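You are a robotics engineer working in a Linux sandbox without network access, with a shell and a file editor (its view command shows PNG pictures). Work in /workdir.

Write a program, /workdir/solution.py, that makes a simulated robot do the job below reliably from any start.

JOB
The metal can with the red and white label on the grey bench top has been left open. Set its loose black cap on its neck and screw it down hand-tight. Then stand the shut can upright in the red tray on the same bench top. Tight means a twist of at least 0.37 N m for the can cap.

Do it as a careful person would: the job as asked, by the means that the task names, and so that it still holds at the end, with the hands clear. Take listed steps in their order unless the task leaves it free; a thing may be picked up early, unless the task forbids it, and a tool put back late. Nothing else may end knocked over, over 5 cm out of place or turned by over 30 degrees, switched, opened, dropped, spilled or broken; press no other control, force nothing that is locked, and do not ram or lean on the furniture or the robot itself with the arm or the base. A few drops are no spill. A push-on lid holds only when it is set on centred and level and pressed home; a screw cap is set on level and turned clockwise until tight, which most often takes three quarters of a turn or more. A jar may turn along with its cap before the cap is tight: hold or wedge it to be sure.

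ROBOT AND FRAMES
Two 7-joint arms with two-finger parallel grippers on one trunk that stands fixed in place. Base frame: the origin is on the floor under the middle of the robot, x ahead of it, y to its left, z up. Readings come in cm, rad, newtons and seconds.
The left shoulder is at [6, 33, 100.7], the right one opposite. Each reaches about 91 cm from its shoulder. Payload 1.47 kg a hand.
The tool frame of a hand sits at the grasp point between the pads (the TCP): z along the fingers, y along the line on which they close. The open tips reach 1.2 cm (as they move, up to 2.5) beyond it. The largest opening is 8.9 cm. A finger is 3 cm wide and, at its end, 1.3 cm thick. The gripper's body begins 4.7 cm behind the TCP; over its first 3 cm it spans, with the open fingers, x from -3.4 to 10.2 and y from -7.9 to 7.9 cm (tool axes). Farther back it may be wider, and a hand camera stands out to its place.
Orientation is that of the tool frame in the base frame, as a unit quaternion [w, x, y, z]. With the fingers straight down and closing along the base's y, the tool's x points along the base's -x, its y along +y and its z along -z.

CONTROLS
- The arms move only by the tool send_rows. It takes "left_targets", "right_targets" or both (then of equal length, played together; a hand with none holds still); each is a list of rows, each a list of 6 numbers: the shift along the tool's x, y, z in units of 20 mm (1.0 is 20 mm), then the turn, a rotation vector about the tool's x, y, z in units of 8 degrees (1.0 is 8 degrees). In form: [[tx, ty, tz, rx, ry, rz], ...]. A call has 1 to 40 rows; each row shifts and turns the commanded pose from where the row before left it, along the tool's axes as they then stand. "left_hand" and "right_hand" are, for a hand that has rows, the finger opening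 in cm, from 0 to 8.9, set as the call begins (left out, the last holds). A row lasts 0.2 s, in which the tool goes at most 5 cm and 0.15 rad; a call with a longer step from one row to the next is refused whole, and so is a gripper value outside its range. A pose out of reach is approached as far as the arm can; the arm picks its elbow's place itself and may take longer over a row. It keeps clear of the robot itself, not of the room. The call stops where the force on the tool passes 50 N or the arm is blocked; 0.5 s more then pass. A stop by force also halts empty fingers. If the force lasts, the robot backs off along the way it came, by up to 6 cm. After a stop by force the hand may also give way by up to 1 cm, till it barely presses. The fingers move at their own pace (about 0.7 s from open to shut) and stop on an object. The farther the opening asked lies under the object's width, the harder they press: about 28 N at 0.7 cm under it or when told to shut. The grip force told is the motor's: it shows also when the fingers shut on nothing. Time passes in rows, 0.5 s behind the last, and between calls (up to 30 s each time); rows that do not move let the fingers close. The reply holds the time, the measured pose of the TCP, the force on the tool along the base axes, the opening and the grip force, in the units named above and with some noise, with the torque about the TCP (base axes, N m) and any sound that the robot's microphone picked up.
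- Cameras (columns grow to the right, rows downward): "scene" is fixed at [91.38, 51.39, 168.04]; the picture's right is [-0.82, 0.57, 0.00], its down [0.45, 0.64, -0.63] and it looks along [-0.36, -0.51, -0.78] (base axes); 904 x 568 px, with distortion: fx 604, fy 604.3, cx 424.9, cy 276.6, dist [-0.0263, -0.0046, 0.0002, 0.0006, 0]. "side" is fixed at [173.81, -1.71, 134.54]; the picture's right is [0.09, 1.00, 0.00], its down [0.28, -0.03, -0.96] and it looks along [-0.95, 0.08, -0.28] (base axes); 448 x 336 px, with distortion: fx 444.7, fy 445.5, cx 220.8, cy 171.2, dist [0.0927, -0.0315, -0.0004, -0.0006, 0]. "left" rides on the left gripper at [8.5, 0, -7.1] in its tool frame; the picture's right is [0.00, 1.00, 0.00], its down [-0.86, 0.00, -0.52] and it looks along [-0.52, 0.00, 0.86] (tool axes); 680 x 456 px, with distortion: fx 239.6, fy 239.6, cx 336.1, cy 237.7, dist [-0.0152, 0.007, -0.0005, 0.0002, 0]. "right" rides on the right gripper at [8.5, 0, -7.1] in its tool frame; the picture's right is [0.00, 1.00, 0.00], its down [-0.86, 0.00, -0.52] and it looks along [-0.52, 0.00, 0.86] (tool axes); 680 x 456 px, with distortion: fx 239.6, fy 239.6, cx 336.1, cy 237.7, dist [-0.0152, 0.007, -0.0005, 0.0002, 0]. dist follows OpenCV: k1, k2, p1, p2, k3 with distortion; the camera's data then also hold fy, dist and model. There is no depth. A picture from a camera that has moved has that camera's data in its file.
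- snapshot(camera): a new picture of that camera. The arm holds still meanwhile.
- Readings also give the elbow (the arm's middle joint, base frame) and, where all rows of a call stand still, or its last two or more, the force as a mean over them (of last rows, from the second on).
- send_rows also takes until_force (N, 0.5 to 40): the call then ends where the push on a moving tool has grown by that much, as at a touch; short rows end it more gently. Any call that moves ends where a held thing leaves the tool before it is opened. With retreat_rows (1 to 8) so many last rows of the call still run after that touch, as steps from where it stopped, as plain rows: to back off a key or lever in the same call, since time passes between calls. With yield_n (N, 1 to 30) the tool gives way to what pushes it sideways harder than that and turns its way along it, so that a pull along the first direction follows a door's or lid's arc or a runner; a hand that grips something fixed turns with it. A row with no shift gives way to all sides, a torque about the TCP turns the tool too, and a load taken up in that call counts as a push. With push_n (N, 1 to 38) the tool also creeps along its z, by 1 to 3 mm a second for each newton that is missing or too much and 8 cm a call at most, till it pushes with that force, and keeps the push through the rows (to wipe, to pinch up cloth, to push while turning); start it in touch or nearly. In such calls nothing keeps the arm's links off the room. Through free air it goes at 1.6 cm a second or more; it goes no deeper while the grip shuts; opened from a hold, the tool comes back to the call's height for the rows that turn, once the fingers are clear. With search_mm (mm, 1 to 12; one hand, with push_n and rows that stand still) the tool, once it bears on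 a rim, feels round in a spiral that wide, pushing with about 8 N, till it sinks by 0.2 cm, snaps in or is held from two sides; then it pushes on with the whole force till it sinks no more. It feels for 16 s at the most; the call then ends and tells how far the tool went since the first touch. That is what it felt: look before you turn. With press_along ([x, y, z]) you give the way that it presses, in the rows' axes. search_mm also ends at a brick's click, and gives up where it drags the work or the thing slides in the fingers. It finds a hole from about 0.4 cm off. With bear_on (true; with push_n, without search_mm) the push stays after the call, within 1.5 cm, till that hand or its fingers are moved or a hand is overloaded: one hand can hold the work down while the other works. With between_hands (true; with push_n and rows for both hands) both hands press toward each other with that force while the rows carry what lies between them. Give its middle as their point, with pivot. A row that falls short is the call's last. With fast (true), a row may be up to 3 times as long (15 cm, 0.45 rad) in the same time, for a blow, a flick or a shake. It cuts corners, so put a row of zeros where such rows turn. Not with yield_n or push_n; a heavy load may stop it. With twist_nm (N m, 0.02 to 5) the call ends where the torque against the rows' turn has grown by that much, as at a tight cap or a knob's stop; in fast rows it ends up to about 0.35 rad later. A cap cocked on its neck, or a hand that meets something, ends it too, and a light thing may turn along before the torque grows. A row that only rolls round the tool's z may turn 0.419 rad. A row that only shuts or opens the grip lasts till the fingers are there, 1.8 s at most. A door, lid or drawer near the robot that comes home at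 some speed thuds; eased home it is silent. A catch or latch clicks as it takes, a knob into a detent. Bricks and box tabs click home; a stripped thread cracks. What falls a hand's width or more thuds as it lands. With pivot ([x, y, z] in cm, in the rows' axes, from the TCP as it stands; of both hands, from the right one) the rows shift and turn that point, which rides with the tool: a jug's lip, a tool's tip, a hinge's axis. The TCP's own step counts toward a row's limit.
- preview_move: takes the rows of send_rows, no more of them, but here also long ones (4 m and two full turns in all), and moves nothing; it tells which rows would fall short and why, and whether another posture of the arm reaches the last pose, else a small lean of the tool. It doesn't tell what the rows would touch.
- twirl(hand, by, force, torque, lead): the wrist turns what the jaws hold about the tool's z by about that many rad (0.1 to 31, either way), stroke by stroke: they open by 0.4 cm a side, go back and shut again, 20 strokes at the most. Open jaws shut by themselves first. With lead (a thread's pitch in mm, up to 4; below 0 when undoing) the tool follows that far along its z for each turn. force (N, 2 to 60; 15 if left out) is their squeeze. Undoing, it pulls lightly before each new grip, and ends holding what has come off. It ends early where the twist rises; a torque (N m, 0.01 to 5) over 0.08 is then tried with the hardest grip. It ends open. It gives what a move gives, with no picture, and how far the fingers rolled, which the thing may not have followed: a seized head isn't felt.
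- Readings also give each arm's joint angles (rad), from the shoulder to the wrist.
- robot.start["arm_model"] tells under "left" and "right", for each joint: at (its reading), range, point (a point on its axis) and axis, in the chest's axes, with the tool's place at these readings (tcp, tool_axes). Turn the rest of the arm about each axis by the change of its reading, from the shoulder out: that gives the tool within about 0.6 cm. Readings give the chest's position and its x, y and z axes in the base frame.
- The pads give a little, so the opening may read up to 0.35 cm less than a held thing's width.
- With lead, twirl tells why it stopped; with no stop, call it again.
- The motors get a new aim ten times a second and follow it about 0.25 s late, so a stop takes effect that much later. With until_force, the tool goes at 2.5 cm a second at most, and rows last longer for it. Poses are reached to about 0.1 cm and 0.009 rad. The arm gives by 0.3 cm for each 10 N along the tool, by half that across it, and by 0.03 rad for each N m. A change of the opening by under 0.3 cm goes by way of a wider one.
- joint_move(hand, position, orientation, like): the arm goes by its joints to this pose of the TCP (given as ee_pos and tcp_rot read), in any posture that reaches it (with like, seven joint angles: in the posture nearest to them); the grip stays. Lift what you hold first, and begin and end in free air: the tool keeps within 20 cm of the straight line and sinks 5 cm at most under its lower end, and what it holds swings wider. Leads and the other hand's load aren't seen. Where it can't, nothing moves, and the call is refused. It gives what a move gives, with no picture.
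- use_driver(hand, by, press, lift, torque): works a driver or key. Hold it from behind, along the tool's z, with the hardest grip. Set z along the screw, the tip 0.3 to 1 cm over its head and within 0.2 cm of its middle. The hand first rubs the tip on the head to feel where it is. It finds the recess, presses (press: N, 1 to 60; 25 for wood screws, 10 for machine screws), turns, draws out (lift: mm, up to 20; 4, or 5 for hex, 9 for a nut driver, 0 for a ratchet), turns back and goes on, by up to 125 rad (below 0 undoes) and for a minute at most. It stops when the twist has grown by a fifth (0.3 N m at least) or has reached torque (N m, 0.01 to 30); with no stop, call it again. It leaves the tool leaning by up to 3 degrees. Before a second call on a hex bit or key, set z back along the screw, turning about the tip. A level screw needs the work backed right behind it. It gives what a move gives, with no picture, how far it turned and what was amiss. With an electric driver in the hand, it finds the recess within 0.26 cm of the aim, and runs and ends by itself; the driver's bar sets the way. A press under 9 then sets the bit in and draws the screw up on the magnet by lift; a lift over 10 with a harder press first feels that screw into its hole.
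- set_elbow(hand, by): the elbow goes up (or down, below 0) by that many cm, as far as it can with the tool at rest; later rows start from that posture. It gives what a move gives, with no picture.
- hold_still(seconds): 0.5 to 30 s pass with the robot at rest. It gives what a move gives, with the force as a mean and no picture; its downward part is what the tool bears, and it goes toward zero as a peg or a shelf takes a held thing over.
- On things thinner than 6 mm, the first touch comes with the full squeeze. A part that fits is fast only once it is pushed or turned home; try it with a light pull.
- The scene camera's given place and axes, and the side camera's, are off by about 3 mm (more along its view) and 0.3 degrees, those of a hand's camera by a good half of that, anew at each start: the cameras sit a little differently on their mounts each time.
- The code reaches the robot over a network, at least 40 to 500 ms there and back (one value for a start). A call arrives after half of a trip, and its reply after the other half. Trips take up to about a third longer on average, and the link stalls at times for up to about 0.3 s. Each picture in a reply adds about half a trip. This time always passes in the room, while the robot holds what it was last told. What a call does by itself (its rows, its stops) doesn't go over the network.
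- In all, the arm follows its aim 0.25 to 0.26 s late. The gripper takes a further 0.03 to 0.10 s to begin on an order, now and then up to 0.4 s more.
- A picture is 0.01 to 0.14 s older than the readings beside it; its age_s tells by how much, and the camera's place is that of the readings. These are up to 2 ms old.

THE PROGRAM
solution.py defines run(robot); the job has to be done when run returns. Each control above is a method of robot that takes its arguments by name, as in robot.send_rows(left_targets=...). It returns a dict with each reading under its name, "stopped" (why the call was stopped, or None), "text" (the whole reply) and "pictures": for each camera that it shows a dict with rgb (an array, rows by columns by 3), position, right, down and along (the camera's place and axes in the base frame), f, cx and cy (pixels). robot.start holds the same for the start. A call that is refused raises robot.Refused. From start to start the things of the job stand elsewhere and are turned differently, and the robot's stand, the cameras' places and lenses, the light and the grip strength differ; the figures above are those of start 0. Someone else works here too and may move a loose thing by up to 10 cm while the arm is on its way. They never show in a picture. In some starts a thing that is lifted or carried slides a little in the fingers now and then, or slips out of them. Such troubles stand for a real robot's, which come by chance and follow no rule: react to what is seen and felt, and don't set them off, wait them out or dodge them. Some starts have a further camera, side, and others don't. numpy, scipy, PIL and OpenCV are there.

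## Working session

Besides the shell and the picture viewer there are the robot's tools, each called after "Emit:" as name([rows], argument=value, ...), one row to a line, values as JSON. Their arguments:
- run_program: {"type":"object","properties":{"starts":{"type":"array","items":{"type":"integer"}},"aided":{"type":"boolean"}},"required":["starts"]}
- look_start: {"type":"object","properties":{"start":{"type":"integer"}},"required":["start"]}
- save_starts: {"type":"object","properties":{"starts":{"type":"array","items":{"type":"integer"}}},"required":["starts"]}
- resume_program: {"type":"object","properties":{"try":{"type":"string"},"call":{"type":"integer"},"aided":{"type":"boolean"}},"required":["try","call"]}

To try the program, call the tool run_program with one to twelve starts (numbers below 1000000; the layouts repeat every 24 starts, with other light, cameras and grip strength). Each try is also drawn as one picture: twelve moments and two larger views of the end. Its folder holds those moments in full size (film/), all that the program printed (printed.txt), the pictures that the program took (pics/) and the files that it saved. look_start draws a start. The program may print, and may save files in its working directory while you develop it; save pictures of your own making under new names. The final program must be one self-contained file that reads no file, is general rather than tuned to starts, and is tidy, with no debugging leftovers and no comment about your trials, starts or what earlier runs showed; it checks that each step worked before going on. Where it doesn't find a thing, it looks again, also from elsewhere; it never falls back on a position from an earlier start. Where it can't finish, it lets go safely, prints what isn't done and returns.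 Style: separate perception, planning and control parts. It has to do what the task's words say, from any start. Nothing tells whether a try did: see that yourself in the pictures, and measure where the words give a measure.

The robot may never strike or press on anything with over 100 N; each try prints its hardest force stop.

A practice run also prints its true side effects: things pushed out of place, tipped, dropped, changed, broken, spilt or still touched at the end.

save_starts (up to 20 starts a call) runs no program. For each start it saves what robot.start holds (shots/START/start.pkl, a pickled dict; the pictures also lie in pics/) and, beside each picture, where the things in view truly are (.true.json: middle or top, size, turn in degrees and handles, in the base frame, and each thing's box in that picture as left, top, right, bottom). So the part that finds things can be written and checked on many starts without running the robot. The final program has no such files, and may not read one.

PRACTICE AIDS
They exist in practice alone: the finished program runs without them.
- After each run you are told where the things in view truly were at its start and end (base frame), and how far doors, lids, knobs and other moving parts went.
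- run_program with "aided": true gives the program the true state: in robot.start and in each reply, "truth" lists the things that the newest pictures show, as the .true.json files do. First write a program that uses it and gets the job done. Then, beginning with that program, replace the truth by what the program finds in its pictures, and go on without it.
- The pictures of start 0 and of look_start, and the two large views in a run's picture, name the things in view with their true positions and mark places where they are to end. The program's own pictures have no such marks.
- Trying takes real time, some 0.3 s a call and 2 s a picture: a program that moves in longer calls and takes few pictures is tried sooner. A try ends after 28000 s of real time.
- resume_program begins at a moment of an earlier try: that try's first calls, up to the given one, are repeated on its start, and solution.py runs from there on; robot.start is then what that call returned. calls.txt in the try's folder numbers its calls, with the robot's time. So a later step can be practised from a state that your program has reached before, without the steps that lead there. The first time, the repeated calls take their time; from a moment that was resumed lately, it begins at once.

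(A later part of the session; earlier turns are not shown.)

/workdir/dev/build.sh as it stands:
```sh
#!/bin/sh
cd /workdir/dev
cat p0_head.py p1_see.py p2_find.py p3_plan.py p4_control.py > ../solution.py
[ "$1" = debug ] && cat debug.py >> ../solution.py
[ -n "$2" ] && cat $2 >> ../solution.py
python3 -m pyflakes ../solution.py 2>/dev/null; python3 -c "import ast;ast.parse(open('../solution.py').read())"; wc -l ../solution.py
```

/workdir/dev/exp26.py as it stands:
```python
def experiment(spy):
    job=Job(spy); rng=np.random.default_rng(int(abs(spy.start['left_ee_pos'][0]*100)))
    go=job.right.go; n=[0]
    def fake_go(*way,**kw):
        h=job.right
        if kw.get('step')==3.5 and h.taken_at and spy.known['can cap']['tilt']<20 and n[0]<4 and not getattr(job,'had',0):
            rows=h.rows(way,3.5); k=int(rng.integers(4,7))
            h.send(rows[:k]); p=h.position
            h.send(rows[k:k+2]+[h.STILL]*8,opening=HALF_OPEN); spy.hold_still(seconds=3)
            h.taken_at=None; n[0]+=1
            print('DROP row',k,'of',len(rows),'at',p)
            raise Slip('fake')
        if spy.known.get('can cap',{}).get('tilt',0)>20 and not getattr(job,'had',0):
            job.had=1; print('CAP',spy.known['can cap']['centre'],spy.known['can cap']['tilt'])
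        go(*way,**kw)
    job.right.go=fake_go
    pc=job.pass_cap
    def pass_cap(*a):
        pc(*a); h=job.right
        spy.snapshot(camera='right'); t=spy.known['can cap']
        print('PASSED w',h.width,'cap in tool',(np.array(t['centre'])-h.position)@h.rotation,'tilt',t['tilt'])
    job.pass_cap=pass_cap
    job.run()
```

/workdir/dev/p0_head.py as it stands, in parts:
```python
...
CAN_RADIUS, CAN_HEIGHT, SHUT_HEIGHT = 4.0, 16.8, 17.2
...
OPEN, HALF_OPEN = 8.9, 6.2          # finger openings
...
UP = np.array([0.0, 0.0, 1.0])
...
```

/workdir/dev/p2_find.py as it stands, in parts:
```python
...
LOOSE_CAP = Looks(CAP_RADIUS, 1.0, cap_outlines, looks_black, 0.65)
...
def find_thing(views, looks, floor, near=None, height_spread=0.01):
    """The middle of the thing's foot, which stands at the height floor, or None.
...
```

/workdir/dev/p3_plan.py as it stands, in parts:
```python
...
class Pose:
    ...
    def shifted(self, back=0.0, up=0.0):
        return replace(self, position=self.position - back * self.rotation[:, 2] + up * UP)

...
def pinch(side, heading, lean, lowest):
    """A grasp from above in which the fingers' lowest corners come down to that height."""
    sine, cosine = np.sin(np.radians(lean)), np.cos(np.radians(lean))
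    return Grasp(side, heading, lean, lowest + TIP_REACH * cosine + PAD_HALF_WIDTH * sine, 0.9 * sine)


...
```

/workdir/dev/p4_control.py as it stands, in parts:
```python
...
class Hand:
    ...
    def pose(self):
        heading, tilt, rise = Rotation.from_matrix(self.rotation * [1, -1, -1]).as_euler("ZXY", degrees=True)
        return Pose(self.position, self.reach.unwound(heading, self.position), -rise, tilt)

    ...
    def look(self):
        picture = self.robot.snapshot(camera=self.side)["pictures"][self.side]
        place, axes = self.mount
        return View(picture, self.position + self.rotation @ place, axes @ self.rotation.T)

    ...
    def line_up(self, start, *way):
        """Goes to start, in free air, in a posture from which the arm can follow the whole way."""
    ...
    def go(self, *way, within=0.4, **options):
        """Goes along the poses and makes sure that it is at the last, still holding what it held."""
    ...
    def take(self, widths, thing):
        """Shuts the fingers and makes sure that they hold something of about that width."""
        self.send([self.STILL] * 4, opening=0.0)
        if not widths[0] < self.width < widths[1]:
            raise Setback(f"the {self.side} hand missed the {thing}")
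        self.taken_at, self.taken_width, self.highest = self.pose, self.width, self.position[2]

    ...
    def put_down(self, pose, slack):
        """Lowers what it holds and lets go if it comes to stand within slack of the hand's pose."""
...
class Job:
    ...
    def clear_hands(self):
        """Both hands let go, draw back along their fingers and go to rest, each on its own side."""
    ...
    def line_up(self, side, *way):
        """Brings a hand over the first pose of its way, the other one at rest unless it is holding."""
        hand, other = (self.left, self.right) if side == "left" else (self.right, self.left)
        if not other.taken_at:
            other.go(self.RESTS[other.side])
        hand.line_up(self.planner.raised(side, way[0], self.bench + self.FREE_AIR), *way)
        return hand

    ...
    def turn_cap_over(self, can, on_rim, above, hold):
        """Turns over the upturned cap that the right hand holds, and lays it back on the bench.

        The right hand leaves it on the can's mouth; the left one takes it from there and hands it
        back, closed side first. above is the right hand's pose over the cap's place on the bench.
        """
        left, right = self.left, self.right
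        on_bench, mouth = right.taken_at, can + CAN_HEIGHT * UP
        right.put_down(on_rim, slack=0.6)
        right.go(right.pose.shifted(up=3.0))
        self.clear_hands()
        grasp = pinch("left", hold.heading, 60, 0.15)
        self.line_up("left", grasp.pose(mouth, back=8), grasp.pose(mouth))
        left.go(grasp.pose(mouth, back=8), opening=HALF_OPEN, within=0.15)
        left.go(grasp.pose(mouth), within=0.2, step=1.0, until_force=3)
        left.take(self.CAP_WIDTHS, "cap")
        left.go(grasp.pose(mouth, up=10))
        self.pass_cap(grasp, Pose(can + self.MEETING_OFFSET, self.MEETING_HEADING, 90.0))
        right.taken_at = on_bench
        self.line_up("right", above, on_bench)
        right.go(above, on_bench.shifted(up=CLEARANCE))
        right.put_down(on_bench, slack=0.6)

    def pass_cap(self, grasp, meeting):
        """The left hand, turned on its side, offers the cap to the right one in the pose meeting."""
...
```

Emit:
run_program(starts=[502,503,504,505,506,507,508,509], aided=true)

```text
start 502: the program ran to its end; ended at 646 s after 238 calls; force stops 0; side effects: stock/cap on the floor; stock/cap was dropped, not set down; picture: runs/065_start502/film.png
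truly, at the start (base frame, cm): empty cement can middle [78.1, -7.9, 88.4], turned -88.0 degrees; red parts tray middle [80.8, 11.0, 84.2], turned -102.0 degrees
truly, at the end (base frame, cm): empty cement can middle [71.0, -21.9, 88.4], turned -88.0 degrees; red parts tray middle [80.8, 11.0, 84.2], turned -102.0 degrees
truly, parts that move: left out button slides from 0 (shut) to 4 (open) mm: -0 at the start, -0 to -0 on the way, -0 at the end; right out button slides from 0 (shut) to 4 (open) mm: -0 at the start, -0 to -0 on the way, -0 at the end; left in button slides from 0 (shut) to 4 (open) mm: -0 at the start, -0 to -0 on the way, -0 at the end; right in button slides from 0 (shut) to 4 (open) mm: -0 at the start, -0 to -0 on the way, -0 at the end
DROP row 4 of 11 at [ 72.59 -37.87  95.61]
Setback: fake
CAP [72.2, -34.3, 80.8] 180
PASSED w 4.16 cap in tool [ 0.02 -0.04  1.97] tilt 90
Setback: what the right hand held has slipped
Setback: could not find the can, its cap or the tray
Setback: could not find the can, its cap or the tray
Setback: could not find the can, its cap or the tray
Not done: the cap is not screwed tight and the can is not in the tray.

start 503: the program ran to its end; ended at 792 s after 378 calls; force stops 0; side effects: stock/cap was dropped, not set down; picture: runs/065_start503/film.png
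truly, at the start (base frame, cm): empty cement can middle [79.0, -12.1, 88.4], turned -49.0 degrees; red parts tray middle [70.9, 8.2, 84.2], turned -2.0 degrees
truly, at the end (base frame, cm): empty cement can middle [70.4, 8.4, 88.8], turned -50.0 degrees; red parts tray middle [70.9, 8.2, 84.2], turned -2.0 degrees; can cap middle [70.4, 8.4, 96.8], turned 38.0 degrees
truly, parts that move: left out button slides from 0 (shut) to 4 (open) mm: -0 at the start, -0 to -0 on the way, -0 at the end
DROP row 4 of 11 at [ 71.43 -24.86  95.67]
Setback: fake
DROP row 6 of 11 at [ 71.22 -24.77 102.22]
Setback: fake
DROP row 4 of 11 at [ 71.19 -24.62  95.68]
Setback: fake
DROP row 5 of 11 at [ 69.8  -27.9   99.02]
Setback: fake
The cap is tightened to 0.65 N m.
Done: the can is shut tight and stands in the tray.

start 504: the program ran to its end; ended at 519 s after 270 calls; force stops 0; side effects: none; picture: runs/065_start504/film.png
truly, at the start (base frame, cm): empty cement can middle [78.3, -5.5, 88.4], turned -178.0 degrees; red parts tray middle [73.1, 27.4, 84.2], turned 119.0 degrees
truly, at the end (base frame, cm): empty cement can middle [73.2, 27.2, 88.8], turned -178.0 degrees; red parts tray middle [73.1, 27.4, 84.2], turned 119.0 degrees; can cap middle [73.2, 27.2, 96.8], turned 31.0 degrees
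truly, parts that move: left out button slides from 0 (shut) to 4 (open) mm: -0 at the start, -0 to -0 on the way, -0 at the end; enabling button slides from 0 (shut) to 4 (open) mm: -0 at the start, -0 to -0 on the way, -0 at the end; mode switch turns from 0 (shut) to 60 (open) degrees: 0 at the start, 0 to 0 on the way, 0 at the end
DROP row 6 of 11 at [ 70.46 -20.52 102.48]
Setback: fake
CAP [66.0, -27.0, 80.8] 180
PASSED w 4.14 cap in tool [ 0.04 -0.    1.82] tilt 89
The cap is tightened to 0.64 N m.
Done: the can is shut tight and stands in the tray.

start 505: the program ran to its end; ended at 590 s after 278 calls; force stops 0; side effects: none; picture: runs/065_start505/film.png
truly, at the start (base frame, cm): empty cement can middle [58.4, -11.5, 88.4], turned -2.0 degrees; red parts tray middle [65.3, 37.9, 84.2], turned -22.0 degrees
truly, at the end (base frame, cm): empty cement can middle [65.4, 37.9, 88.8], turned -5.0 degrees; red parts tray middle [65.3, 37.9, 84.2], turned -22.0 degrees; can cap middle [65.4, 37.9, 96.8], turned -138.0 degrees
truly, parts that move: left out button slides from 0 (shut) to 4 (open) mm: -0 at the start, -0 to -0 on the way, -0 at the end; enabling button slides from 0 (shut) to 4 (open) mm: -0 at the start, -0 to -0 on the way, -0 at the end; mode switch turns from 0 (shut) to 60 (open) degrees: 0 at the start, 0 to 0 on the way, 0 at the end
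DROP row 4 of 11 at [ 66.98 -25.27  95.78]
Setback: fake
DROP row 6 of 11 at [ 67.01 -24.96 102.19]
Setback: fake
CAP [67.2, -21.6, 80.8] 180
PASSED w 4.13 cap in tool [ 0.18 -0.02  1.83] tilt 89
The cap is tightened to 0.69 N m.
Done: the can is shut tight and stands in the tray.

start 506: the program ran to its end; ended at 772 s after 379 calls; force stops 0; side effects: stock/cap was dropped, not set down; picture: runs/065_start506/film.png
truly, at the start (base frame, cm): empty cement can middle [75.6, -1.4, 88.4], turned -69.0 degrees; red parts tray middle [71.0, 28.3, 84.2], turned -109.0 degrees
truly, at the end (base frame, cm): empty cement can middle [70.9, 28.6, 88.8], turned -70.0 degrees; red parts tray middle [71.0, 28.3, 84.2], turned -109.0 degrees; can cap middle [70.9, 28.6, 96.8], turned -105.0 degrees
truly, parts that move: left out button slides from 0 (shut) to 4 (open) mm: -0 at the start, -0 to -0 on the way, -0 at the end; enabling button slides from 0 (shut) to 4 (open) mm: -0 at the start, -0 to -0 on the way, -0 at the end; mode switch turns from 0 (shut) to 60 (open) degrees: 0 at the start, 0 to 0 on the way, 0 at the end
DROP row 6 of 11 at [ 71.42 -24.96 102.14]
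Setback: fake
DROP row 6 of 11 at [ 71.3  -24.88 102.34]
Setback: fake
DROP row 5 of 11 at [ 70.92 -24.44  99.22]
Setback: fake
CAP [70.8, -25.4, 80.8] 180
PASSED w 4.15 cap in tool [-0.01 -0.01  1.59] tilt 90
The cap is tightened to 0.61 N m.
Done: the can is shut tight and stands in the tray.

start 507: the program ran to its end; ended at 773 s after 338 calls; force stops 0; side effects: stock/cap was dropped, not set down; picture: runs/065_start507/film.png
truly, at the start (base frame, cm): empty cement can middle [77.1, 9.1, 88.4], turned -177.0 degrees; red parts tray middle [67.7, 29.2, 84.2], turned -89.0 degrees
truly, at the end (base frame, cm): empty cement can middle [67.8, 29.3, 88.8], turned -179.0 degrees; red parts tray middle [67.7, 29.2, 84.2], turned -89.0 degrees; can cap middle [67.8, 29.3, 96.8], turned -55.0 degrees
truly, parts that move: left out button slides from 0 (shut) to 4 (open) mm: -0 at the start, -0 to -0 on the way, -0 at the end; enabling button slides from 0 (shut) to 4 (open) mm: -0 at the start, -0 to -0 on the way, -0 at the end
DROP row 4 of 11 at [ 67.08 -15.04  95.54]
Setback: fake
DROP row 6 of 11 at [ 61.79 -12.26 102.21]
Setback: fake
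CAP [64.3, -9.0, 80.8] 180
PASSED w 4.1 cap in tool [ 0.01 -0.01  1.69] tilt 90
The cap is tightened to 0.61 N m.
Done: the can is shut tight and stands in the tray.

start 508: the program ran to its end; ended at 698 s after 286 calls; force stops 0; side effects: none; picture: runs/065_start508/film.png
truly, at the start (base frame, cm): empty cement can middle [88.1, -1.5, 88.4], turned -7.0 degrees; red parts tray middle [70.9, 22.6, 84.2], turned -43.0 degrees
truly, at the end (base frame, cm): empty cement can middle [67.9, -29.0, 88.4], turned -18.0 degrees; red parts tray middle [70.9, 22.6, 84.2], turned -43.0 degrees; can cap middle [66.8, -28.6, 97.6], turned 103.0 degrees
truly, parts that move: left out button slides from 0 (shut) to 4 (open) mm: -0 at the start, -0 to -0 on the way, -0 at the end; left in button slides from 0 (shut) to 4 (open) mm: -0 at the start, -0 to -0 on the way, -0 at the end; right in button slides from 0 (shut) to 4 (open) mm: -0 at the start, -0 to -0 on the way, -0 at the end; right out button slides from 0 (shut) to 4 (open) mm: -0 at the start, -0 to -0 on the way, -0 at the end
DROP row 6 of 10 at [ 69.43 -15.73 102.34]
Setback: fake
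CAP [69.3, -10.0, 80.8] 180
Setback: what the right hand held had slid by 3 cm
Setback: the right hand did not get through: stopped in row 5 (right hand): the force on the tool changed by as much as was asked; the commanded pose now lies on the row's line, as far along as the tool got
Setback: could not find the can, its cap or the tray
Setback: could not find the can, its cap or the tray
Setback: could not find the can, its cap or the tray
Not done: the cap is not screwed tight and the can is not in the tray.

start 509: the program ran to its end; ended at 531 s after 254 calls; force stops 0; side effects: none; picture: runs/065_start509/film.png
truly, at the start (base frame, cm): empty cement can middle [71.9, 2.2, 88.4], turned 33.0 degrees; red parts tray middle [72.0, 37.5, 84.2], turned 77.0 degrees
truly, at the end (base frame, cm): empty cement can middle [71.9, 37.8, 88.8], turned 32.0 degrees; red parts tray middle [72.0, 37.5, 84.2], turned 77.0 degrees; can cap middle [71.9, 37.8, 96.8], turned -126.0 degrees
truly, parts that move: left out button slides from 0 (shut) to 4 (open) mm: -0 at the start, -0 to -0 on the way, -0 at the end; enabling button slides from 0 (shut) to 4 (open) mm: -0 at the start, -0 to -0 on the way, -0 at the end; mode switch turns from 0 (shut) to 60 (open) degrees: 0 at the start, 0 to 0 on the way, 0 at the end
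DROP row 4 of 12 at [ 67.2  -19.93  95.69]
Setback: fake
CAP [67.7, -19.8, 80.8] 180
PASSED w 4.14 cap in tool [-0.03  0.01  1.89] tilt 89
The cap is tightened to 0.62 N m.
Done: the can is shut tight and stands in the tray.
```

```bash
cd /workdir; echo 502; sed -n '/^== turn_cap_over/,/^Setback/p' runs/065_start502/log.txt | grep -v "find_t" | cut -c1-260 ; echo; echo 508; sed -n '/^CAP/,/could not find/p' runs/065_start508/log.txt | grep -v "find_t" | cut -c1-240 | head -90
```

```text
502
== turn_cap_over
  #128 [296] r send_ 5 {'until_force': 3} p=[ 70.91 -21.89  99.44] F=[-1. -0.  1.] Tz=-0.02 w=4.07 q=[-0.3  1.1  1.5  0.8 -1.2  1.8  1.1] ez=113 stopped in row 5 (right hand): the force on the tool changed by as much as was asked; the  
        TRUE can cap [70.9, -21.9, 97.6] 179 100.0
  #129 [298] r send_ 3 {'right_hand': 6.2} p=[ 70.92 -21.9   99.44] F=[1. 1. 0.] Tz=0.01 w=6.21 q=[-0.3  1.1  1.5  0.8 -1.2  1.8  1.1] ez=113  
  #130 [299] r send_ 2  p=[ 70.85 -21.85 102.46] F=[-0. -0.  0.] Tz=0.02 w=6.21 q=[-0.2  1.1  1.5  0.7 -1.2  1.9  1. ] ez=114  
== clear_hands
  #131 [301] r send_ 6  p=[ 70.81 -21.8  104.56] F=[-0.  0.  0.] Tz=0.01 w=6.21 q=[-0.   1.1  1.4  0.4 -1.2  2.   0.9] ez=113  
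  #132 [302] r send_ 1  p=[ 70.71 -21.87 105.02] F=[-1. -0.  1.] Tz=0.0 w=6.21 q=[-0.   1.1  1.4  0.4 -1.2  2.   0.9] ez=114  
  #133 [306] r send_ 12 {'right_hand': 8.9} p=[ 50.12 -47.94 117.99] F=[ 1. -0.  0.] Tz=0.0 w=8.9 q=[-1.7  1.6  2.4  2.  -1.2  1.5  0. ] ez=104  
  #134 [308] r joint 0  p=[ 49.99 -47.97 117.98] F=[0. 1. 0.] Tz=0.02 w=8.9 q=[-2.2  1.   2.2  2.1 -0.6  1.  -0.3] ez=118  
  #135 [310] r set_e 0 {'by': np.float64(-13.879999999999995)} p=[ 50.04 -47.98 118.05] F=[-1.  0. -0.] Tz=-0.05 w=8.9 q=[-1.7  1.6  2.4  2.  -1.2  1.5  0. ] ez=105  
  #136 [312] l send_ 3 {'left_hand': 8.9} p=[ 71.08 -21.98  86.95] F=[-0. -0. -1.] Tz=0.01 w=8.87 q=[ 1.2  1.6 -1.   0.9  0.9 -0.4  0.3] ez=96  
  #137 [314] l send_ 6  p=[ 63.86 -18.65  87.93] F=[ 1. -0.  0.] Tz=-0.01 w=8.87 q=[ 1.3  1.3 -0.7  1.5  0.7 -0.7  0.3] ez=105  
  #138 [316] l send_ 6  p=[ 63.81 -18.66 105.  ] F=[-0.  0.  0.] Tz=0.04 w=8.87 q=[ 1.4  0.9 -0.8  1.6  0.5 -0.5  0.2] ez=116  
  #139 [322] l send_ 24 {'left_hand': 8.9} p=[ 50.11  48.01 117.77] F=[-0. -0.  0.] Tz=0.01 w=8.87 q=[ 0.1 -0.5 -0.6  2.1  0.4  1.  -1. ] ez=129  
  #140 [326] l joint 0  p=[ 49.99  48.01 118.01] F=[-0. -1. -0.] Tz=0.03 w=8.87 q=[-2.2  1.   2.2  2.1 -0.5  1.  -0.3] ez=118  
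  #141 [328] l set_e 0 {'by': np.float64(-14.219999999999999)} p=[ 50.    47.96 118.04] F=[-0. -0.  1.] Tz=0.02 w=8.87 q=[-1.7  1.6  2.4  2.  -1.2  1.6  0. ] ez=104  
  #142 [329] r send_ 1  p=[ 50.01 -48.   118.02] F=[ 1.  0. -0.] Tz=0.01 w=8.9 q=[-1.7  1.6  2.4  2.  -1.2  1.5  0. ] ez=105  
  #143 [334] l send_ 23  p=[ 64.16 -18.8  110.16] F=[0. 0. 0.] Tz=0.02 w=8.87 q=[-0.   1.1  1.6  1.4 -2.   1.1  1.1] ez=113  
      preview every row is in reach
  #144 [336] l send_ 3 {'left_hand': 6.2} p=[ 63.97 -18.72 103.53] F=[-0. -0.  1.] Tz=0.06 w=6.2 q=[-0.1  1.2  1.5  1.5 -2.1  1.   1.3] ez=112  
  #145 [340] l send_ 9 {'until_force': 3} p=[ 70.45 -21.48  99.33] F=[-0.  0.  0.] Tz=-0.03 w=6.2 q=[ 0.1  1.3  1.4  1.1 -2.2  0.9  1.1] ez=107  
  #146 [342] l send_ 1 {'until_force': 3} p=[ 70.25 -21.53  99.48] F=[-0.  0. -0.] Tz=-0.03 w=6.2 q=[ 0.1  1.3  1.4  1.1 -2.2  0.9  1.1] ez=107  
  #147 [344] l send_ 4 {'left_hand': 0.0} p=[ 70.27 -21.5   99.47] F=[0. 1. 1.] Tz=-0.04 w=4.07 q=[ 0.1  1.3  1.4  1.1 -2.2  0.9  1.1] ez=107  
  #148 [346] l send_ 4  p=[ 70.26 -21.55 109.37] F=[-0.  0. -0.] Tz=-0.01 w=4.07 q=[ 0.2  1.2  1.5  1.  -2.1  1.   0.9] ez=110  
        TRUE can cap [70.7, -21.7, 107.6] 178 102.0
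== pass_cap
  #149 [350] l joint 0  p=[ 76.25 -18.71 112.08] F=[0. 0. 1.] Tz=0.01 w=4.07 q=[ 0.2  1.2  1.2  0.8  0.6  0.2 -0.1] ez=109  
        TRUE can cap [75.4, -20.0, 112.1] 90 146.0
  #150 [353] r joint 0  p=[ 67.01 -33.38 111.98] F=[ 1.  1. -1.] Tz=0.0 w=8.9 q=[-1.5  1.   1.6  2.   0.9  0.6 -1.9] ez=118  
      preview every row is in reach
  #151 [355] r send_ 3 {'right_hand': 6.2} p=[ 72.18 -26.1  111.99] F=[ 1.  0. -1.] Tz=-0.01 w=6.18 q=[-1.2  1.   1.5  1.8  0.9  0.5 -2. ] ez=117  
  #152 [359] r send_ 6 {'until_force': 3} p=[ 75.02 -21.86 112.05] F=[-0. -0. -0.] Tz=0.04 w=6.18 q=[-1.1  1.   1.5  1.7  0.9  0.4 -2. ] ez=116  
  #153 [361] r send_ 4 {'right_hand': 0.0} p=[ 74.65 -21.49 112.03] F=[-7.  2.  0.] Tz=-0.02 w=4.16 q=[-1.1  1.   1.5  1.7  0.9  0.4 -2. ] ez=116  
        TRUE can cap [75.7, -19.8, 112.1] 90 146.0
  #154 [364] l send_ 3 {'left_hand': 6.2} p=[ 76.63 -18.55 112.07] F=[-0.  0.  0.] Tz=0.01 w=6.26 q=[ 0.2  1.2  1.2  0.8  0.6  0.2 -0. ] ez=109  
        TRUE can cap [76.1, -20.3, 112.1] 90 146.0
  #155 [366] r send_ 7  p=[ 69.12 -30.07 112.11] F=[ 0.  0. -0.] Tz=0.04 w=4.16 q=[-1.4  1.   1.6  1.9  0.9  0.5 -2. ] ez=117  
        TRUE can cap [70.2, -28.4, 112.1] 90 146.0
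  #156 [369] l joint 0  p=[ 49.98  48.03 117.97] F=[ 0. -1. -2.] Tz=-0.01 w=6.26 q=[-2.2  1.   2.2  2.1 -0.5  1.  -0.3] ez=119  
  #157 [371] l set_e 0 {'by': np.float64(-14.340000000000003)} p=[ 50.03  48.08 117.99] F=[ 0. -1.  1.] Tz=0.04 w=6.26 q=[-1.7  1.6  2.4  2.  -1.2  1.6  0. ] ez=104  
  #158 snap right
PASSED w 4.16 cap in tool [ 0.02 -0.04  1.97] tilt 90
  #159 [373] l send_ 1  p=[ 49.97  47.93 118.01] F=[ 0. -0. -0.] Tz=-0.03 w=6.26 q=[-1.7  1.6  2.4  2.  -1.2  1.6  0. ] ez=104  
  #160 [376] r send_ 20  p=[ 68.23 -31.9  110.9 ] F=[ 0.  1. -0.] Tz=-0.08 w=0.03 q=[-1.8 -0.1  1.8  1.9  0.3  0.5 -0.4] ez=130 stopped in row 13 (right hand): the held thing left the tool; the commanded pose is now th ['heard: thud, thud, thud']
      preview every row is in reach
  #161 [381] r send_ 16  p=[ 72.3  -34.21  83.8 ] F=[-0.  1.  1.] Tz=-0.01 w=0.03 q=[-2.6 -1.   2.2  1.2  0.8  1.3  0.2] ez=113  
Setback: what the right hand held has slipped

508
CAP [69.3, -10.0, 80.8] 180
  #105 [224] r send_ 10  p=[ 53.99 -20.08 116.27] F=[ 1.  0. -0.] Tz=0.02 w=8.88 q=[-1.3  1.1  2.3  2.1 -1.3  1.3  0.8] ez=117  
  #106 [227] l send_ 9  p=[ 54.17  24.05 115.85] F=[-0. -0.  1.] Tz=-0.04 w=8.88 q=[-1.4  1.2  2.3  2.1 -1.4  1.4  0.8] ez=115  
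  #107 snap right
  #108 snap left
      read_scene -> None (2.5s)
  #109 [232] r send_ 6  p=[ 65.84 -31.93 115.9 ] F=[ 0. -0.  0.] Tz=-0.02 w=8.88 q=[-1.2  1.1  2.   1.7 -1.3  1.4  0.5] ez=117  
  #110 [235] l send_ 7  p=[ 52.09  43.85 116.27] F=[-0.  0.  0.] Tz=0.01 w=8.88 q=[-1.7  1.4  2.4  2.1 -1.3  1.5  0.5] ez=108  
  #111 snap right
  #112 snap left
      read_scene -> Scene(bench=np.float64(80.02000000000001), edge=59.75, tray=Tray(centre=array([70.95, 22.62, 80.03]), heading=np.float64(137.1390906013187)), can=array([64.96, -2.76, 80.02]), cap=array([69.45, -9.98, 80.02]), cap_axis=N
== move_can
== take_can
  #113 [250] l send_ 4  p=[ 49.89  47.98 117.88] F=[ 0. -0.  1.] Tz=-0.03 w=8.88 q=[-1.7  1.6  2.4  2.  -1.2  1.5  0. ] ez=104  
  #114 [253] r send_ 10  p=[ 54.47  -7.86 109.96] F=[ 1. -1.  1.] Tz=-0.02 w=8.88 q=[-1.2  1.1  2.   2.3 -1.7  0.9  1. ] ez=116  
      preview every row is in reach
  #115 [255] r send_ 3 {'right_hand': 8.9} p=[ 54.47  -8.42 101.8 ] F=[-0.  0.  0.] Tz=0.03 w=8.88 q=[-1.2  1.1  1.9  2.4 -1.9  0.9  1.2] ez=114  
  #116 snap right
  #117 [257] r send_ 3  p=[56.85 -7.03 95.82] F=[-0.  1. -1.] Tz=-0.03 w=8.88 q=[-1.   1.2  1.7  2.3 -2.1  0.8  1.3] ez=112  
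  #118 snap right
      refine_can_from_side -> [64.93 -2.87 80.02] (0.0s)
      tray_has_moved -> False (0.0s)
  #119 [258] r send_ 2  p=[59.46 -5.66 94.18] F=[-1. -0. -0.] Tz=-0.01 w=8.88 q=[-0.9  1.2  1.6  2.2 -2.2  0.8  1.2] ez=111  
  #120 [259] r send_ 1  p=[59.2  -5.79 94.29] F=[ 0. -0. -0.] Tz=0.02 w=8.88 q=[-1.   1.2  1.6  2.2 -2.2  0.8  1.3] ez=111  
  #121 [262] r send_ 8 {'until_force': 4} p=[64.31 -3.04 90.21] F=[ 1.  0. -0.] Tz=-0.03 w=8.88 q=[-0.8  1.3  1.5  2.  -2.3  0.8  1.3] ez=108  
  #122 [264] r send_ 4 {'right_hand': 0.0} p=[64.34 -3.1  90.19] F=[-0.  0. -1.] Tz=0.03 w=7.82 q=[-0.8  1.3  1.5  2.  -2.3  0.8  1.2] ez=109  
  #123 [266] r send_ 2  p=[64.33 -3.2  93.3 ] F=[ 0. -1.  1.] Tz=0.0 w=7.67 q=[-0.8  1.3  1.5  2.  -2.2  0.8  1.2] ez=109  
        TRUE ment can [64.9, -2.9, 88.4] 0 -18.0
  #124 [270] r send_ 18  p=[ 67.24 -29.14  93.3 ] F=[-1.  2.  5.] Tz=0.0 w=7.67 q=[-1.4  1.2  1.4  2.1 -1.8  0.4  0.6] ez=110  
        TRUE ment can [67.9, -28.8, 88.4] 0 -18.0
        TRUE can cap [72.2, -13.1, 80.8] 180 100.0
  #125 [271] r send_ 8 {'until_force': 3} p=[ 67.28 -29.32  93.29] F=[-0. -0.  0.] Tz=0.04 w=7.67 q=[-1.4  1.2  1.4  2.1 -1.8  0.4  0.6] ez=110 stopped in row 2 (right hand): the force on the tool changed by as much as was asked; the  
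        TRUE ment can [67.9, -29.0, 88.4] 0 -18.0
  #126 [272] r send_ 3 {'right_hand': 8.9} p=[ 67.33 -29.31  93.24] F=[ 1.  0. -0.] Tz=-0.02 w=8.85 q=[-1.3  1.2  1.4  2.1 -1.8  0.4  0.6] ez=110  
Setback: what the right hand held had slid by 3 cm
== clear_hands
  #127 [274] r send_ 6  p=[ 61.48 -32.36  97.75] F=[0. 0. 0.] Tz=-0.01 w=8.85 q=[-1.6  1.2  1.6  2.3 -1.6  0.4  0.4] ez=113  
  #128 [276] r send_ 3  p=[ 61.65 -32.5  105.16] F=[-0.  0.  0.] Tz=0.0 w=8.85 q=[-1.7  1.1  1.8  2.3 -1.3  0.5  0.3] ez=114  
  #129 [278] r send_ 8 {'right_hand': 8.9} p=[ 49.87 -47.9  117.85] F=[1. 0. 0.] Tz=-0.01 w=8.85 q=[-2.   1.3  2.2  2.1 -0.8  1.2 -0.1] ez=112  
  #130 [280] r joint 0  p=[ 49.99 -47.98 117.97] F=[-1.  0. -0.] Tz=-0.02 w=8.85 q=[-2.2  1.   2.2  2.1 -0.6  1.  -0.3] ez=118  
  #131 [282] r set_e 0 {'by': np.float64(-13.629999999999995)} p=[ 50.01 -47.98 118.05] F=[-0. -1.  0.] Tz=0.02 w=8.85 q=[-1.7  1.6  2.4  2.  -1.1  1.5  0. ] ez=105  
  #132 [283] l joint 0  p=[ 50.08  47.94 118.03] F=[-0.  0.  1.] Tz=-0.04 w=8.88 q=[-2.2  1.   2.2  2.1 -0.5  1.  -0.3] ez=118  
  #133 [285] l set_e 0 {'by': np.float64(-14.269999999999996)} p=[ 50.06  47.93 118.02] F=[-0.  0.  0.] Tz=-0.01 w=8.88 q=[-1.7  1.6  2.4  2.  -1.2  1.6  0. ] ez=104  
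== survey
  #134 [288] r send_ 10  p=[ 54.1  -19.82 115.99] F=[0. 0. 0.] Tz=-0.03 w=8.85 q=[-1.3  1.1  2.3  2.1 -1.3  1.3  0.8] ez=117  
  #135 [291] l send_ 9  p=[ 54.18  24.29 115.87] F=[-1. -1.  2.] Tz=-0.01 w=8.88 q=[-1.4  1.2  2.3  2.1 -1.4  1.4  0.8] ez=115  
  #136 snap right
  #137 snap left
      read_scene -> None (2.9s)
  #138 [296] r send_ 6  p=[ 65.74 -32.04 115.75] F=[-0.  0. -0.] Tz=-0.03 w=8.85 q=[-1.2  1.1  2.   1.7 -1.3  1.4  0.5] ez=117  
  #139 [298] l send_ 7  p=[ 51.85  43.74 116.26] F=[-0.  1. -0.] Tz=0.05 w=8.88 q=[-1.7  1.4  2.4  2.1 -1.3  1.5  0.5] ez=108  
  #140 snap right
  #141 snap left
      read_scene -> Scene(bench=np.float64(80.02000000000001), edge=59.75, tray=Tray(centre=array([70.91, 22.61, 80.09]), heading=np.float64(137.24274131395083)), can=array([ 67.96, -29.  ,  80.02]), cap=array([ 72.17, -13.02,  80.02]), cap
== take_can
  #142 [307] r send_ 8  p=[ 50.2  -48.13 118.08] F=[0. 0. 0.] Tz=-0.02 w=8.85 q=[-1.7  1.5  2.4  2.  -1.1  1.5  0. ] ez=106  
  #143 [311] l joint 0  p=[ 55.35 -23.13 110.04] F=[-0.  0.  0.] Tz=0.0 w=8.88 q=[ 1.2  0.7 -0.1  1.4  1.2 -0.7 -0.9] ez=120  
      preview every row is in reach
  #144 [313] l send_ 4 {'left_hand': 8.9} p=[ 55.2  -23.01 100.59] F=[-1. -0.  0.] Tz=-0.01 w=8.88 q=[ 1.1  0.8 -0.1  1.5  0.9 -0.9 -0.6] ez=116  
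  #145 snap left
  #146 [315] l send_ 5  p=[ 59.21 -24.63  87.92] F=[-0.  0. -0.] Tz=0.02 w=8.88 q=[ 1.1  1.2 -0.1  1.2  0.9 -0.9 -0.5] ez=105  
  #147 [316] l send_ 1  p=[ 58.68 -24.71  88.41] F=[0. 0. 0.] Tz=0.0 w=8.88 q=[ 1.1  1.2 -0.1  1.2  0.9 -0.9 -0.5] ez=106  
  #148 snap left
      refine_can_from_side -> [ 67.85 -28.96  80.02] (0.0s)
      tray_has_moved -> False (0.0s)
  #149 [318] l send_ 2  p=[ 61.68 -26.13  87.86] F=[ 1.  0. -0.] Tz=-0.02 w=8.88 q=[ 1.1  1.4 -0.1  0.9  1.  -0.8 -0.6] ez=101  
  #150 [319] l send_ 1  p=[ 61.43 -26.08  87.96] F=[-0.  0. -0.] Tz=0.04 w=8.88 q=[ 1.1  1.4 -0.1  0.9  1.  -0.8 -0.6] ez=101  
  #151 [319] l send_ 1  p=[ 61.56 -25.99  87.97] F=[ 0. -1.  1.] Tz=0.03 w=8.88 q=[ 1.1  1.4 -0.1  0.9  1.  -0.8 -0.6] ez=102  
  #152 [325] l send_ 8 {'until_force': 4} p=[ 68.05 -28.88  87.2 ] F=[ 0. -0. -0.] Tz=-0.07 w=8.88 q=[ 1.3  1.8 -1.6  0.9  0.4 -0.1  1.3] ez=95  
  #153 [326] l send_ 1 {'until_force': 4} p=[ 67.74 -28.93  86.95] F=[ 0.  1. -0.] Tz=0.0 w=8.88 q=[ 1.3  1.8 -1.6  0.9  0.4 -0.1  1.3] ez=94  
  #154 [327] l send_ 4 {'left_hand': 0.0} p=[ 67.75 -28.92  86.95] F=[ 0. -1.  0.] Tz=0.02 w=7.86 q=[ 1.3  1.8 -1.6  0.9  0.4 -0.1  1.3] ez=94  
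  #155 [331] r send_ 11  p=[ 65.66 -37.04 110.11] F=[-0.  0.  1.] Tz=-0.01 w=8.85 q=[-0.6  1.   1.7  0.9 -1.2  2.  -0.9] ez=117  
      preview every row is in reach
  #156 [333] r send_ 4  p=[ 65.62 -37.12 102.26] F=[-0. -0. -0.] Tz=0.02 w=8.85 q=[-0.8  1.1  1.8  1.2 -1.2  1.9 -0.8] ez=114  
  #157 snap right
== take_cap
  #158 [336] r send_ 8 {'right_hand': 6.2} p=[ 68.7  -14.22 102.26] F=[-0.  0. -0.] Tz=0.01 w=6.22 q=[-0.2  1.1  1.6  0.8 -1.2  1.9 -0.4] ez=114  
  #159 snap right
  #160 [339] r send_ 8  p=[ 72.13 -12.89  87.51] F=[0. 0. 0.] Tz=0.01 w=6.22 q=[-0.2  1.3  1.5  0.9 -1.3  1.7 -0.4] ez=107  
  #161 snap right
  #162 [342] r send_ 10 {'until_force': 3} p=[ 72.14 -12.98  82.93] F=[ 0. -0.  0.] Tz=-0.03 w=6.22 q=[-0.2  1.4  1.5  0.9 -1.4  1.6 -0.4] ez=105  
  #163 [343] r send_ 1 {'until_force': 3} p=[ 72.14 -13.06  82.75] F=[-0. -0.  0.] Tz=-0.03 w=6.22 q=[-0.2  1.4  1.5  0.9 -1.4  1.6 -0.4] ez=105  
  #164 [344] r send_ 6 {'until_force': 3} p=[ 72.06 -13.18  82.08] F=[-0. -0.  0.] Tz=0.03 w=6.22 q=[-0.2  1.4  1.5  1.  -1.4  1.6 -0.4] ez=105 stopped in row 5 (right hand): the force on the tool changed by as much as was asked; the  
  #165 [345] r send_ 1  p=[ 72.14 -13.12  82.47] F=[ 1. -1. -0.] Tz=0.0 w=6.22 q=[-0.2  1.4  1.5  0.9 -1.4  1.6 -0.4] ez=105  
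  #166 [347] r send_ 4 {'right_hand': 0.0} p=[ 72.11 -13.1   82.49] F=[-0.  1. -0.] Tz=0.0 w=4.17 q=[-0.2  1.4  1.5  1.  -1.4  1.6 -0.4] ez=105  
  #167 snap right
      looks_upturned -> True (0.0s)
  #168 [351] r send_ 11  p=[ 67.91 -29.13 100.68] F=[1. 0. 0.] Tz=0.03 w=4.17 q=[-0.6  1.1  1.7  1.1 -1.2  1.8 -0.5] ez=114  
        TRUE can cap [67.9, -29.1, 99.0] 179 100.0
== turn_cap_over
```

```bash
cd /workdir; sed -n '/^== turn_cap_over/,/could not find/p' runs/065_start508/log.txt | grep -v "find_t" | cut -c1-260 | head -50; grep -h -A3 "^  #.*send_ 11  p" runs/065_start50[4579]/log.txt | grep -A1 -B1 "can cap" | head -5; for s in 504 505 506 507 509; do echo $s; sed -n '/^== turn_cap_over/,/^== pass_cap/p' runs/065_start$s/log.txt | grep "TRUE\|until_f\|_hand': 0.0" | cut -c1-130; done
```

```text
== turn_cap_over
  #169 [352] r send_ 4 {'until_force': 3} p=[ 67.9  -28.96  99.3 ] F=[ 0. -0.  0.] Tz=-0.07 w=4.17 q=[-0.7  1.1  1.7  1.2 -1.2  1.8 -0.5] ez=113 stopped in row 4 (right hand): the force on the tool changed by as much as was asked; the  
        TRUE can cap [67.9, -28.9, 97.6] 179 100.0
  #170 [354] r send_ 3 {'right_hand': 6.2} p=[ 67.9  -28.96  99.3 ] F=[-0.  0. -0.] Tz=-0.01 w=6.17 q=[-0.7  1.1  1.7  1.2 -1.2  1.8 -0.5] ez=113  
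        TRUE can cap [67.1, -28.4, 97.6] 180 100.0
  #171 [355] r send_ 2  p=[ 67.9  -29.03 102.32] F=[0. 0. 0.] Tz=0.03 w=6.17 q=[-0.6  1.1  1.7  1.1 -1.2  1.9 -0.5] ez=115  
== clear_hands
  #172 [357] r send_ 6  p=[ 67.98 -28.92 110.21] F=[ 0. -0.  0.] Tz=0.01 w=6.17 q=[-0.3  1.   1.5  0.6 -1.2  2.  -0.7] ez=117  
  #173 [357] r send_ 1  p=[ 67.95 -28.84 110.21] F=[ 0.  0. -0.] Tz=-0.01 w=6.17 q=[-0.3  1.   1.5  0.6 -1.2  2.  -0.7] ez=117  
  #174 [360] r send_ 10 {'right_hand': 8.9} p=[ 49.83 -47.95 118.18] F=[ 0.  0. -0.] Tz=-0.02 w=8.89 q=[-1.8  1.5  2.4  2.  -1.1  1.4  0. ] ez=107  
  #175 [362] r joint 0  p=[ 50.04 -47.96 117.93] F=[-0.  0.  0.] Tz=0.01 w=8.89 q=[-2.2  1.   2.2  2.1 -0.5  1.  -0.3] ez=118  
  #176 [363] r set_e 0 {'by': np.float64(-14.060000000000002)} p=[ 50.01 -48.06 118.01] F=[ 0. -0. -1.] Tz=0.02 w=8.89 q=[-1.7  1.6  2.4  2.  -1.2  1.5  0. ] ez=105  
  #177 [364] l send_ 3 {'left_hand': 8.9} p=[ 67.73 -28.93  86.95] F=[-0. -1. -0.] Tz=0.02 w=8.88 q=[ 1.3  1.8 -1.6  0.9  0.4 -0.1  1.3] ez=94  
  #178 [366] l send_ 6  p=[ 60.37 -25.71  87.92] F=[-1.  0. -0.] Tz=0.0 w=8.88 q=[ 1.6  1.7 -1.4  1.5  0.4 -0.3  1.2] ez=96  
  #179 [368] l send_ 6  p=[ 60.53 -25.64 105.08] F=[-0. -1.  0.] Tz=-0.01 w=8.88 q=[ 1.6  1.2 -1.3  1.5  0.1 -0.3  1. ] ez=110  
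  #180 [375] l send_ 26 {'left_hand': 8.9} p=[ 49.8   48.06 117.76] F=[-1. -1.  0.] Tz=0.01 w=8.88 q=[ 2.  -0.1 -2.6  1.4 -2.5 -1.2  1.9] ez=129  
  #181 [382] l joint 0  p=[ 50.04  47.99 118.04] F=[0. 1. 0.] Tz=0.0 w=8.88 q=[-2.2  1.   2.2  2.1 -0.5  1.  -0.3] ez=118  
  #182 [383] l set_e 0 {'by': np.float64(-14.069999999999993)} p=[ 50.1   47.96 117.95] F=[ 1. -1. -1.] Tz=0.02 w=8.88 q=[-1.7  1.6  2.4  2.  -1.2  1.5  0. ] ez=105  
  #183 [384] r send_ 1  p=[ 50.   -48.02 118.01] F=[ 0. -0.  1.] Tz=0.01 w=8.89 q=[-1.7  1.6  2.4  2.  -1.2  1.5  0. ] ez=105  
  #184 [390] l send_ 25  p=[ 61.08 -25.61 110.19] F=[ 1. -1.  0.] Tz=0.02 w=8.88 q=[ 0.2  1.1  1.4  1.2 -2.   1.1  1.2] ez=114  
      preview every row is in reach
  #185 [392] l send_ 3 {'left_hand': 6.2} p=[ 60.92 -25.79 103.43] F=[-0. -0.  0.] Tz=0.01 w=6.2 q=[ 0.2  1.1  1.4  1.3 -2.1  1.   1.3] ez=113  
  #186 [396] l send_ 8 {'until_force': 3} p=[ 66.9  -28.58  99.49] F=[-0.  0.  0.] Tz=0.02 w=6.2 q=[ 0.4  1.3  1.3  0.8 -2.1  0.9  1.1] ez=107  
  #187 [396] l send_ 1 {'until_force': 3} p=[ 67.22 -28.69  99.42] F=[-1. -1.  0.] Tz=0.07 w=6.2 q=[ 0.4  1.3  1.3  0.8 -2.1  0.9  1.1] ez=107  
  #188 [399] l send_ 4 {'left_hand': 0.0} p=[ 67.23 -28.66  99.45] F=[1. 1. 2.] Tz=0.05 w=4.08 q=[ 0.4  1.3  1.3  0.8 -2.1  0.9  1.1] ez=107  
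  #189 [401] l send_ 4  p=[ 67.2  -28.84 109.15] F=[-1.  0.  0.] Tz=0.03 w=4.08 q=[ 0.6  1.3  1.3  0.5 -1.9  0.9  0.8] ez=109  
        TRUE can cap [67.0, -28.7, 107.3] 180 101.0
== pass_cap
  #190 [405] l joint 0  p=[ 73.24 -25.74 112.05] F=[ 1. -0. -1.] Tz=0.03 w=4.02 q=[ 0.5  1.2  0.8  0.5  0.8  0.3 -0. ] ez=107  
        TRUE can cap [71.8, -27.0, 112.1] 90 151.0
  #191 [408] r joint 0  p=[ 63.93 -40.54 112.  ] F=[-0.  0.  0.] Tz=0.0 w=8.89 q=[-1.7  1.   1.6  2.   0.8  0.8 -1.9] ez=117  
      preview every row is in reach
  #192 [410] r send_ 4 {'right_hand': 6.2} p=[ 68.8  -33.17 111.95] F=[ 0.  0. -0.] Tz=-0.03 w=6.14 q=[-1.4  1.   1.6  1.9  0.8  0.6 -1.9] ez=116  
  #193 [412] r send_ 1 {'right_hand': 6.2} p=[ 69.14 -32.96 111.98] F=[ 1. -1. -1.] Tz=0.0 w=6.14 q=[-1.4  1.   1.6  1.9  0.8  0.6 -1.9] ez=117  
  #194 [415] r send_ 5 {'until_force': 3} p=[ 71.21 -29.96 111.95] F=[-1. -1. -2.] Tz=0.02 w=6.14 q=[-1.3  1.   1.5  1.8  0.8  0.5 -1.9] ez=116 stopped in row 5 (right hand): the force on the tool changed by as much as was asked; the  
        TRUE can cap [71.9, -26.7, 112.1] 90 151.0
  #195 [417] r send_ 7  p=[ 65.58 -38.21 111.93] F=[-0. -0. -1.] Tz=-0.02 w=6.14 q=[-1.6  1.   1.6  1.9  0.8  0.7 -1.9] ez=117  
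  #196 [421] l joint 0  p=[ 49.94  47.95 118.01] F=[ 0. -0.  1.] Tz=0.03 w=4.02 q=[-2.2  1.   2.2  2.1 -0.5  1.  -0.3] ez=118  
        TRUE can cap [49.1, 48.4, 116.4] 171 103.0
  #197 [422] l set_e 0 {'by': np.float64(-13.980000000000004)} p=[ 49.96  47.96 118.02] F=[ 1. -1. -1.] Tz=-0.02 w=4.02 q=[-1.7  1.6  2.4  2.  -1.2  1.5  0. ] ez=105  
Setback: the right hand did not get through: stopped in row 5 (right hand): the force on the tool changed by as much as was asked; the commanded pose now lies on the row's line, as far along as the tool got
== clear_hands
  #198 [425] r joint 0  p=[ 49.94 -47.98 117.96] F=[-0.  0.  0.] Tz=-0.02 w=6.14 q=[-2.2  1.   2.2  2.1 -0.5  1.  -0.3] ez=119  
  #199 [426] r set_e 0 {'by': np.float64(-14.549999999999997)} p=[ 49.97 -47.98 118.01] F=[ 1.  1. -1.] Tz=0.01 w=6.14 q=[-1.7  1.6  2.4  2.  -1.2  1.6  0. ] ez=104  
  #200 [429] l send_ 9  p=[ 50.02  47.87 109.48] F=[-1.  0. -0.] Tz=-0.02 w=4.02 q=[-1.8  1.7  2.3  2.2 -1.3  1.4  0. ] ez=99  
        TRUE can cap [49.2, 48.3, 107.8] 171 103.0
  #201 [438] l send_ 40  p=[ 67.68 -28.35 109.44] F=[0. 0. 1.] Tz=-0.01 w=4.02 q=[ 0.6  1.3  1.5  0.5 -2.1  1.   0.8] ez=109  
        TRUE can cap [67.1, -28.1, 107.6] 166 103.0
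  #202 [443] l send_ 22 {'until_force': 3} p=[ 67.25 -28.84  99.55] F=[-1. -0.  1.] Tz=0.03 w=4.02 q=[ 0.4  1.4  1.4  0.8 -2.2  0.9  1.1] ez=106 stopped in row 22 (left hand): the force on the tool changed by as much as was asked; the  
        TRUE can cap [66.6, -28.5, 97.7] 166 103.0
  #188 [390] r twirl 0 {'by': 6.283185307179586, 'force': 20, 'torque': 0.3, 'lead': 4} p=[66.21 -6.72 97.88] F=[ 0.  1. -0.] Tz=-0.01 w=6.24 q=[-0.1  0.9  1.   1.  -0.8  1.6 -0.2] ez=117 the twist at the wrist rose to the torque asked for ['fingers rolled: 4.206', 'strokes: 4', 'stopped: the twist at the wrist rose to the torque asked for']
        TRUE can cap [66.2, -6.7, 96.4] 0 32.0
  #189 [391] r send_ 4 {'right_hand': 6.2} p=[66.24 -6.91 97.81] F=[-1. -0.  0.] Tz=0.04 w=6.24 q=[-0.1  0.9  1.1  1.  -0.8  1.6 -0.6] ez=116  
504
  #107 [201] r send_ 5 {'until_force': 3} p=[66.16 -6.84 99.34] F=[ 1. -0.  1.] Tz=0.0 w=4.07 q=[-0.1  1.1  1.4  0.9 -1.1  1.8  0.
        TRUE can cap [66.2, -6.8, 97.6] 179 -45.0
        TRUE can cap [66.2, -7.0, 97.6] 180 -45.0
  #126 [244] l send_ 8 {'until_force': 3} p=[65.46 -6.89 99.39] F=[-1. -0.  0.] Tz=0.01 w=6.22 q=[-0.5  1.2  1.5  1.8 -2.2  0.9  1
  #127 [245] l send_ 1 {'until_force': 3} p=[65.35 -6.58 99.33] F=[ 0. -0.  0.] Tz=0.01 w=6.22 q=[-0.5  1.2  1.5  1.8 -2.2  0.9  1
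  #128 [247] l send_ 4 {'left_hand': 0.0} p=[65.37 -6.55 99.32] F=[-0.  0.  0.] Tz=-0.01 w=4.16 q=[-0.5  1.2  1.5  1.8 -2.2  0.9  
        TRUE can cap [66.1, -7.0, 107.8] 179 -45.0
505
  #113 [236] r send_ 5 {'until_force': 3} p=[ 58.35 -11.51  99.48] F=[1. 1. 1.] Tz=0.03 w=4.1 q=[-0.6  0.9  1.6  1.5 -0.9  1.6  1.
        TRUE can cap [58.7, -11.9, 97.7] 177 84.0
        TRUE can cap [58.7, -11.9, 97.6] 180 83.0
  #130 [275] l send_ 9 {'until_force': 3} p=[ 57.76 -11.34  99.3 ] F=[1. 0. 0.] Tz=0.0 w=6.18 q=[-0.4  1.   1.5  1.9 -2.1  0.9  1.
  #131 [277] l send_ 4 {'left_hand': 0.0} p=[ 57.75 -11.34  99.3 ] F=[ 0. -1. -0.] Tz=0.01 w=4.17 q=[-0.4  1.   1.5  1.9 -2.1  0.9
        TRUE can cap [58.7, -11.5, 107.8] 179 84.0
506
  #207 [414] r send_ 5 {'until_force': 3} p=[ 68.19 -10.84  99.32] F=[0. 0. 0.] Tz=0.01 w=4.16 q=[-0.1  1.1  1.4  0.8 -1.1  1.8  1
        TRUE can cap [68.2, -10.9, 97.6] 180 49.0
  #225 [454] l send_ 8 {'until_force': 3} p=[ 67.38 -10.69  99.39] F=[0. 0. 0.] Tz=-0.05 w=6.2 q=[-0.3  1.3  1.5  1.7 -2.2  1.   1
  #226 [456] l send_ 4 {'left_hand': 0.0} p=[ 67.28 -10.72  99.33] F=[-0.  0.  1.] Tz=-0.01 w=4.18 q=[-0.3  1.3  1.5  1.7 -2.2  1.
        TRUE can cap [68.2, -11.1, 97.6] 180 49.0
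        TRUE can cap [68.4, -11.0, 107.7] 180 49.0
507
  #172 [396] r send_ 5 {'until_force': 3} p=[61.19  2.9  99.31] F=[-0.  0.  1.] Tz=-0.01 w=4.16 q=[ 0.1  1.   1.3  0.9 -1.   1.7  
        TRUE can cap [61.4, 2.8, 97.6] 180 14.0
  #189 [438] l send_ 9 {'until_force': 3} p=[60.41  3.42 99.41] F=[-1. -0. -0.] Tz=0.0 w=6.2 q=[-0.9  1.3  1.7  2.2 -2.2  1.   1.2
  #190 [440] l send_ 4 {'left_hand': 0.0} p=[60.43  3.41 99.38] F=[1. 0. 0.] Tz=0.02 w=4.19 q=[-0.9  1.3  1.7  2.2 -2.3  1.   1.2]
        TRUE can cap [61.5, 2.6, 107.6] 180 14.0
509
  #94 [192] r send_ 5 {'until_force': 3} p=[63.12 -1.02 99.31] F=[-1. -1.  1.] Tz=0.01 w=4.13 q=[-0.   1.1  1.4  0.9 -1.1  1.8  0.
        TRUE can cap [63.2, -1.0, 97.6] 180 121.0
  #111 [231] l send_ 8 {'until_force': 3} p=[62.28 -0.84 99.57] F=[0. 0. 0.] Tz=0.0 w=6.21 q=[-0.7  1.3  1.7  2.1 -2.2  1.   1.3] 
  #112 [232] l send_ 1 {'until_force': 3} p=[62.35 -0.6  99.34] F=[-2. -1. -1.] Tz=0.01 w=6.21 q=[-0.7  1.3  1.7  2.1 -2.3  1.   1
  #113 [234] l send_ 4 {'left_hand': 0.0} p=[62.34 -0.62 99.35] F=[-1.  0. -0.] Tz=-0.01 w=4.14 q=[-0.7  1.3  1.7  2.1 -2.3  1.   
        TRUE can cap [63.2, -1.1, 107.7] 179 120.0
```

```bash
cd /workdir/dev; python3 - <<'E'
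s=open('p4_control.py').read()
old=s[s.index("        left, right = self.left, self.right\n        on_bench, mouth"):s.index("        self.pass_cap(grasp, Pose(can + self.MEETING_OFFSET")]
new='''        left, right = self.left, self.right
        on_bench, mouth = right.taken_at, can + CAN_HEIGHT * UP
        right.put_down(on_rim, slack=0.6)
        right.go(right.pose.shifted(up=3.0))
        seen = find_thing([right.look()], LOOSE_CAP, mouth[2], near=mouth)
        cap = mouth if seen is None else seen
        self.clear_hands()
        grasp = pinch("left", hold.heading, 60, 0.15)
        self.line_up("left", grasp.pose(cap, back=8), grasp.pose(cap))
        left.go(grasp.pose(cap, back=8), opening=HALF_OPEN, within=0.15)
        left.go(grasp.pose(cap), within=0.2, step=1.0, until_force=3)
        left.take(self.CAP_WIDTHS, "cap")
        left.go(grasp.pose(cap, up=10))
'''
open('p4_control.py','w').write(s.replace(old,new))
E
./build.sh debug exp26.py
```

```text
1711 ../solution.py
```

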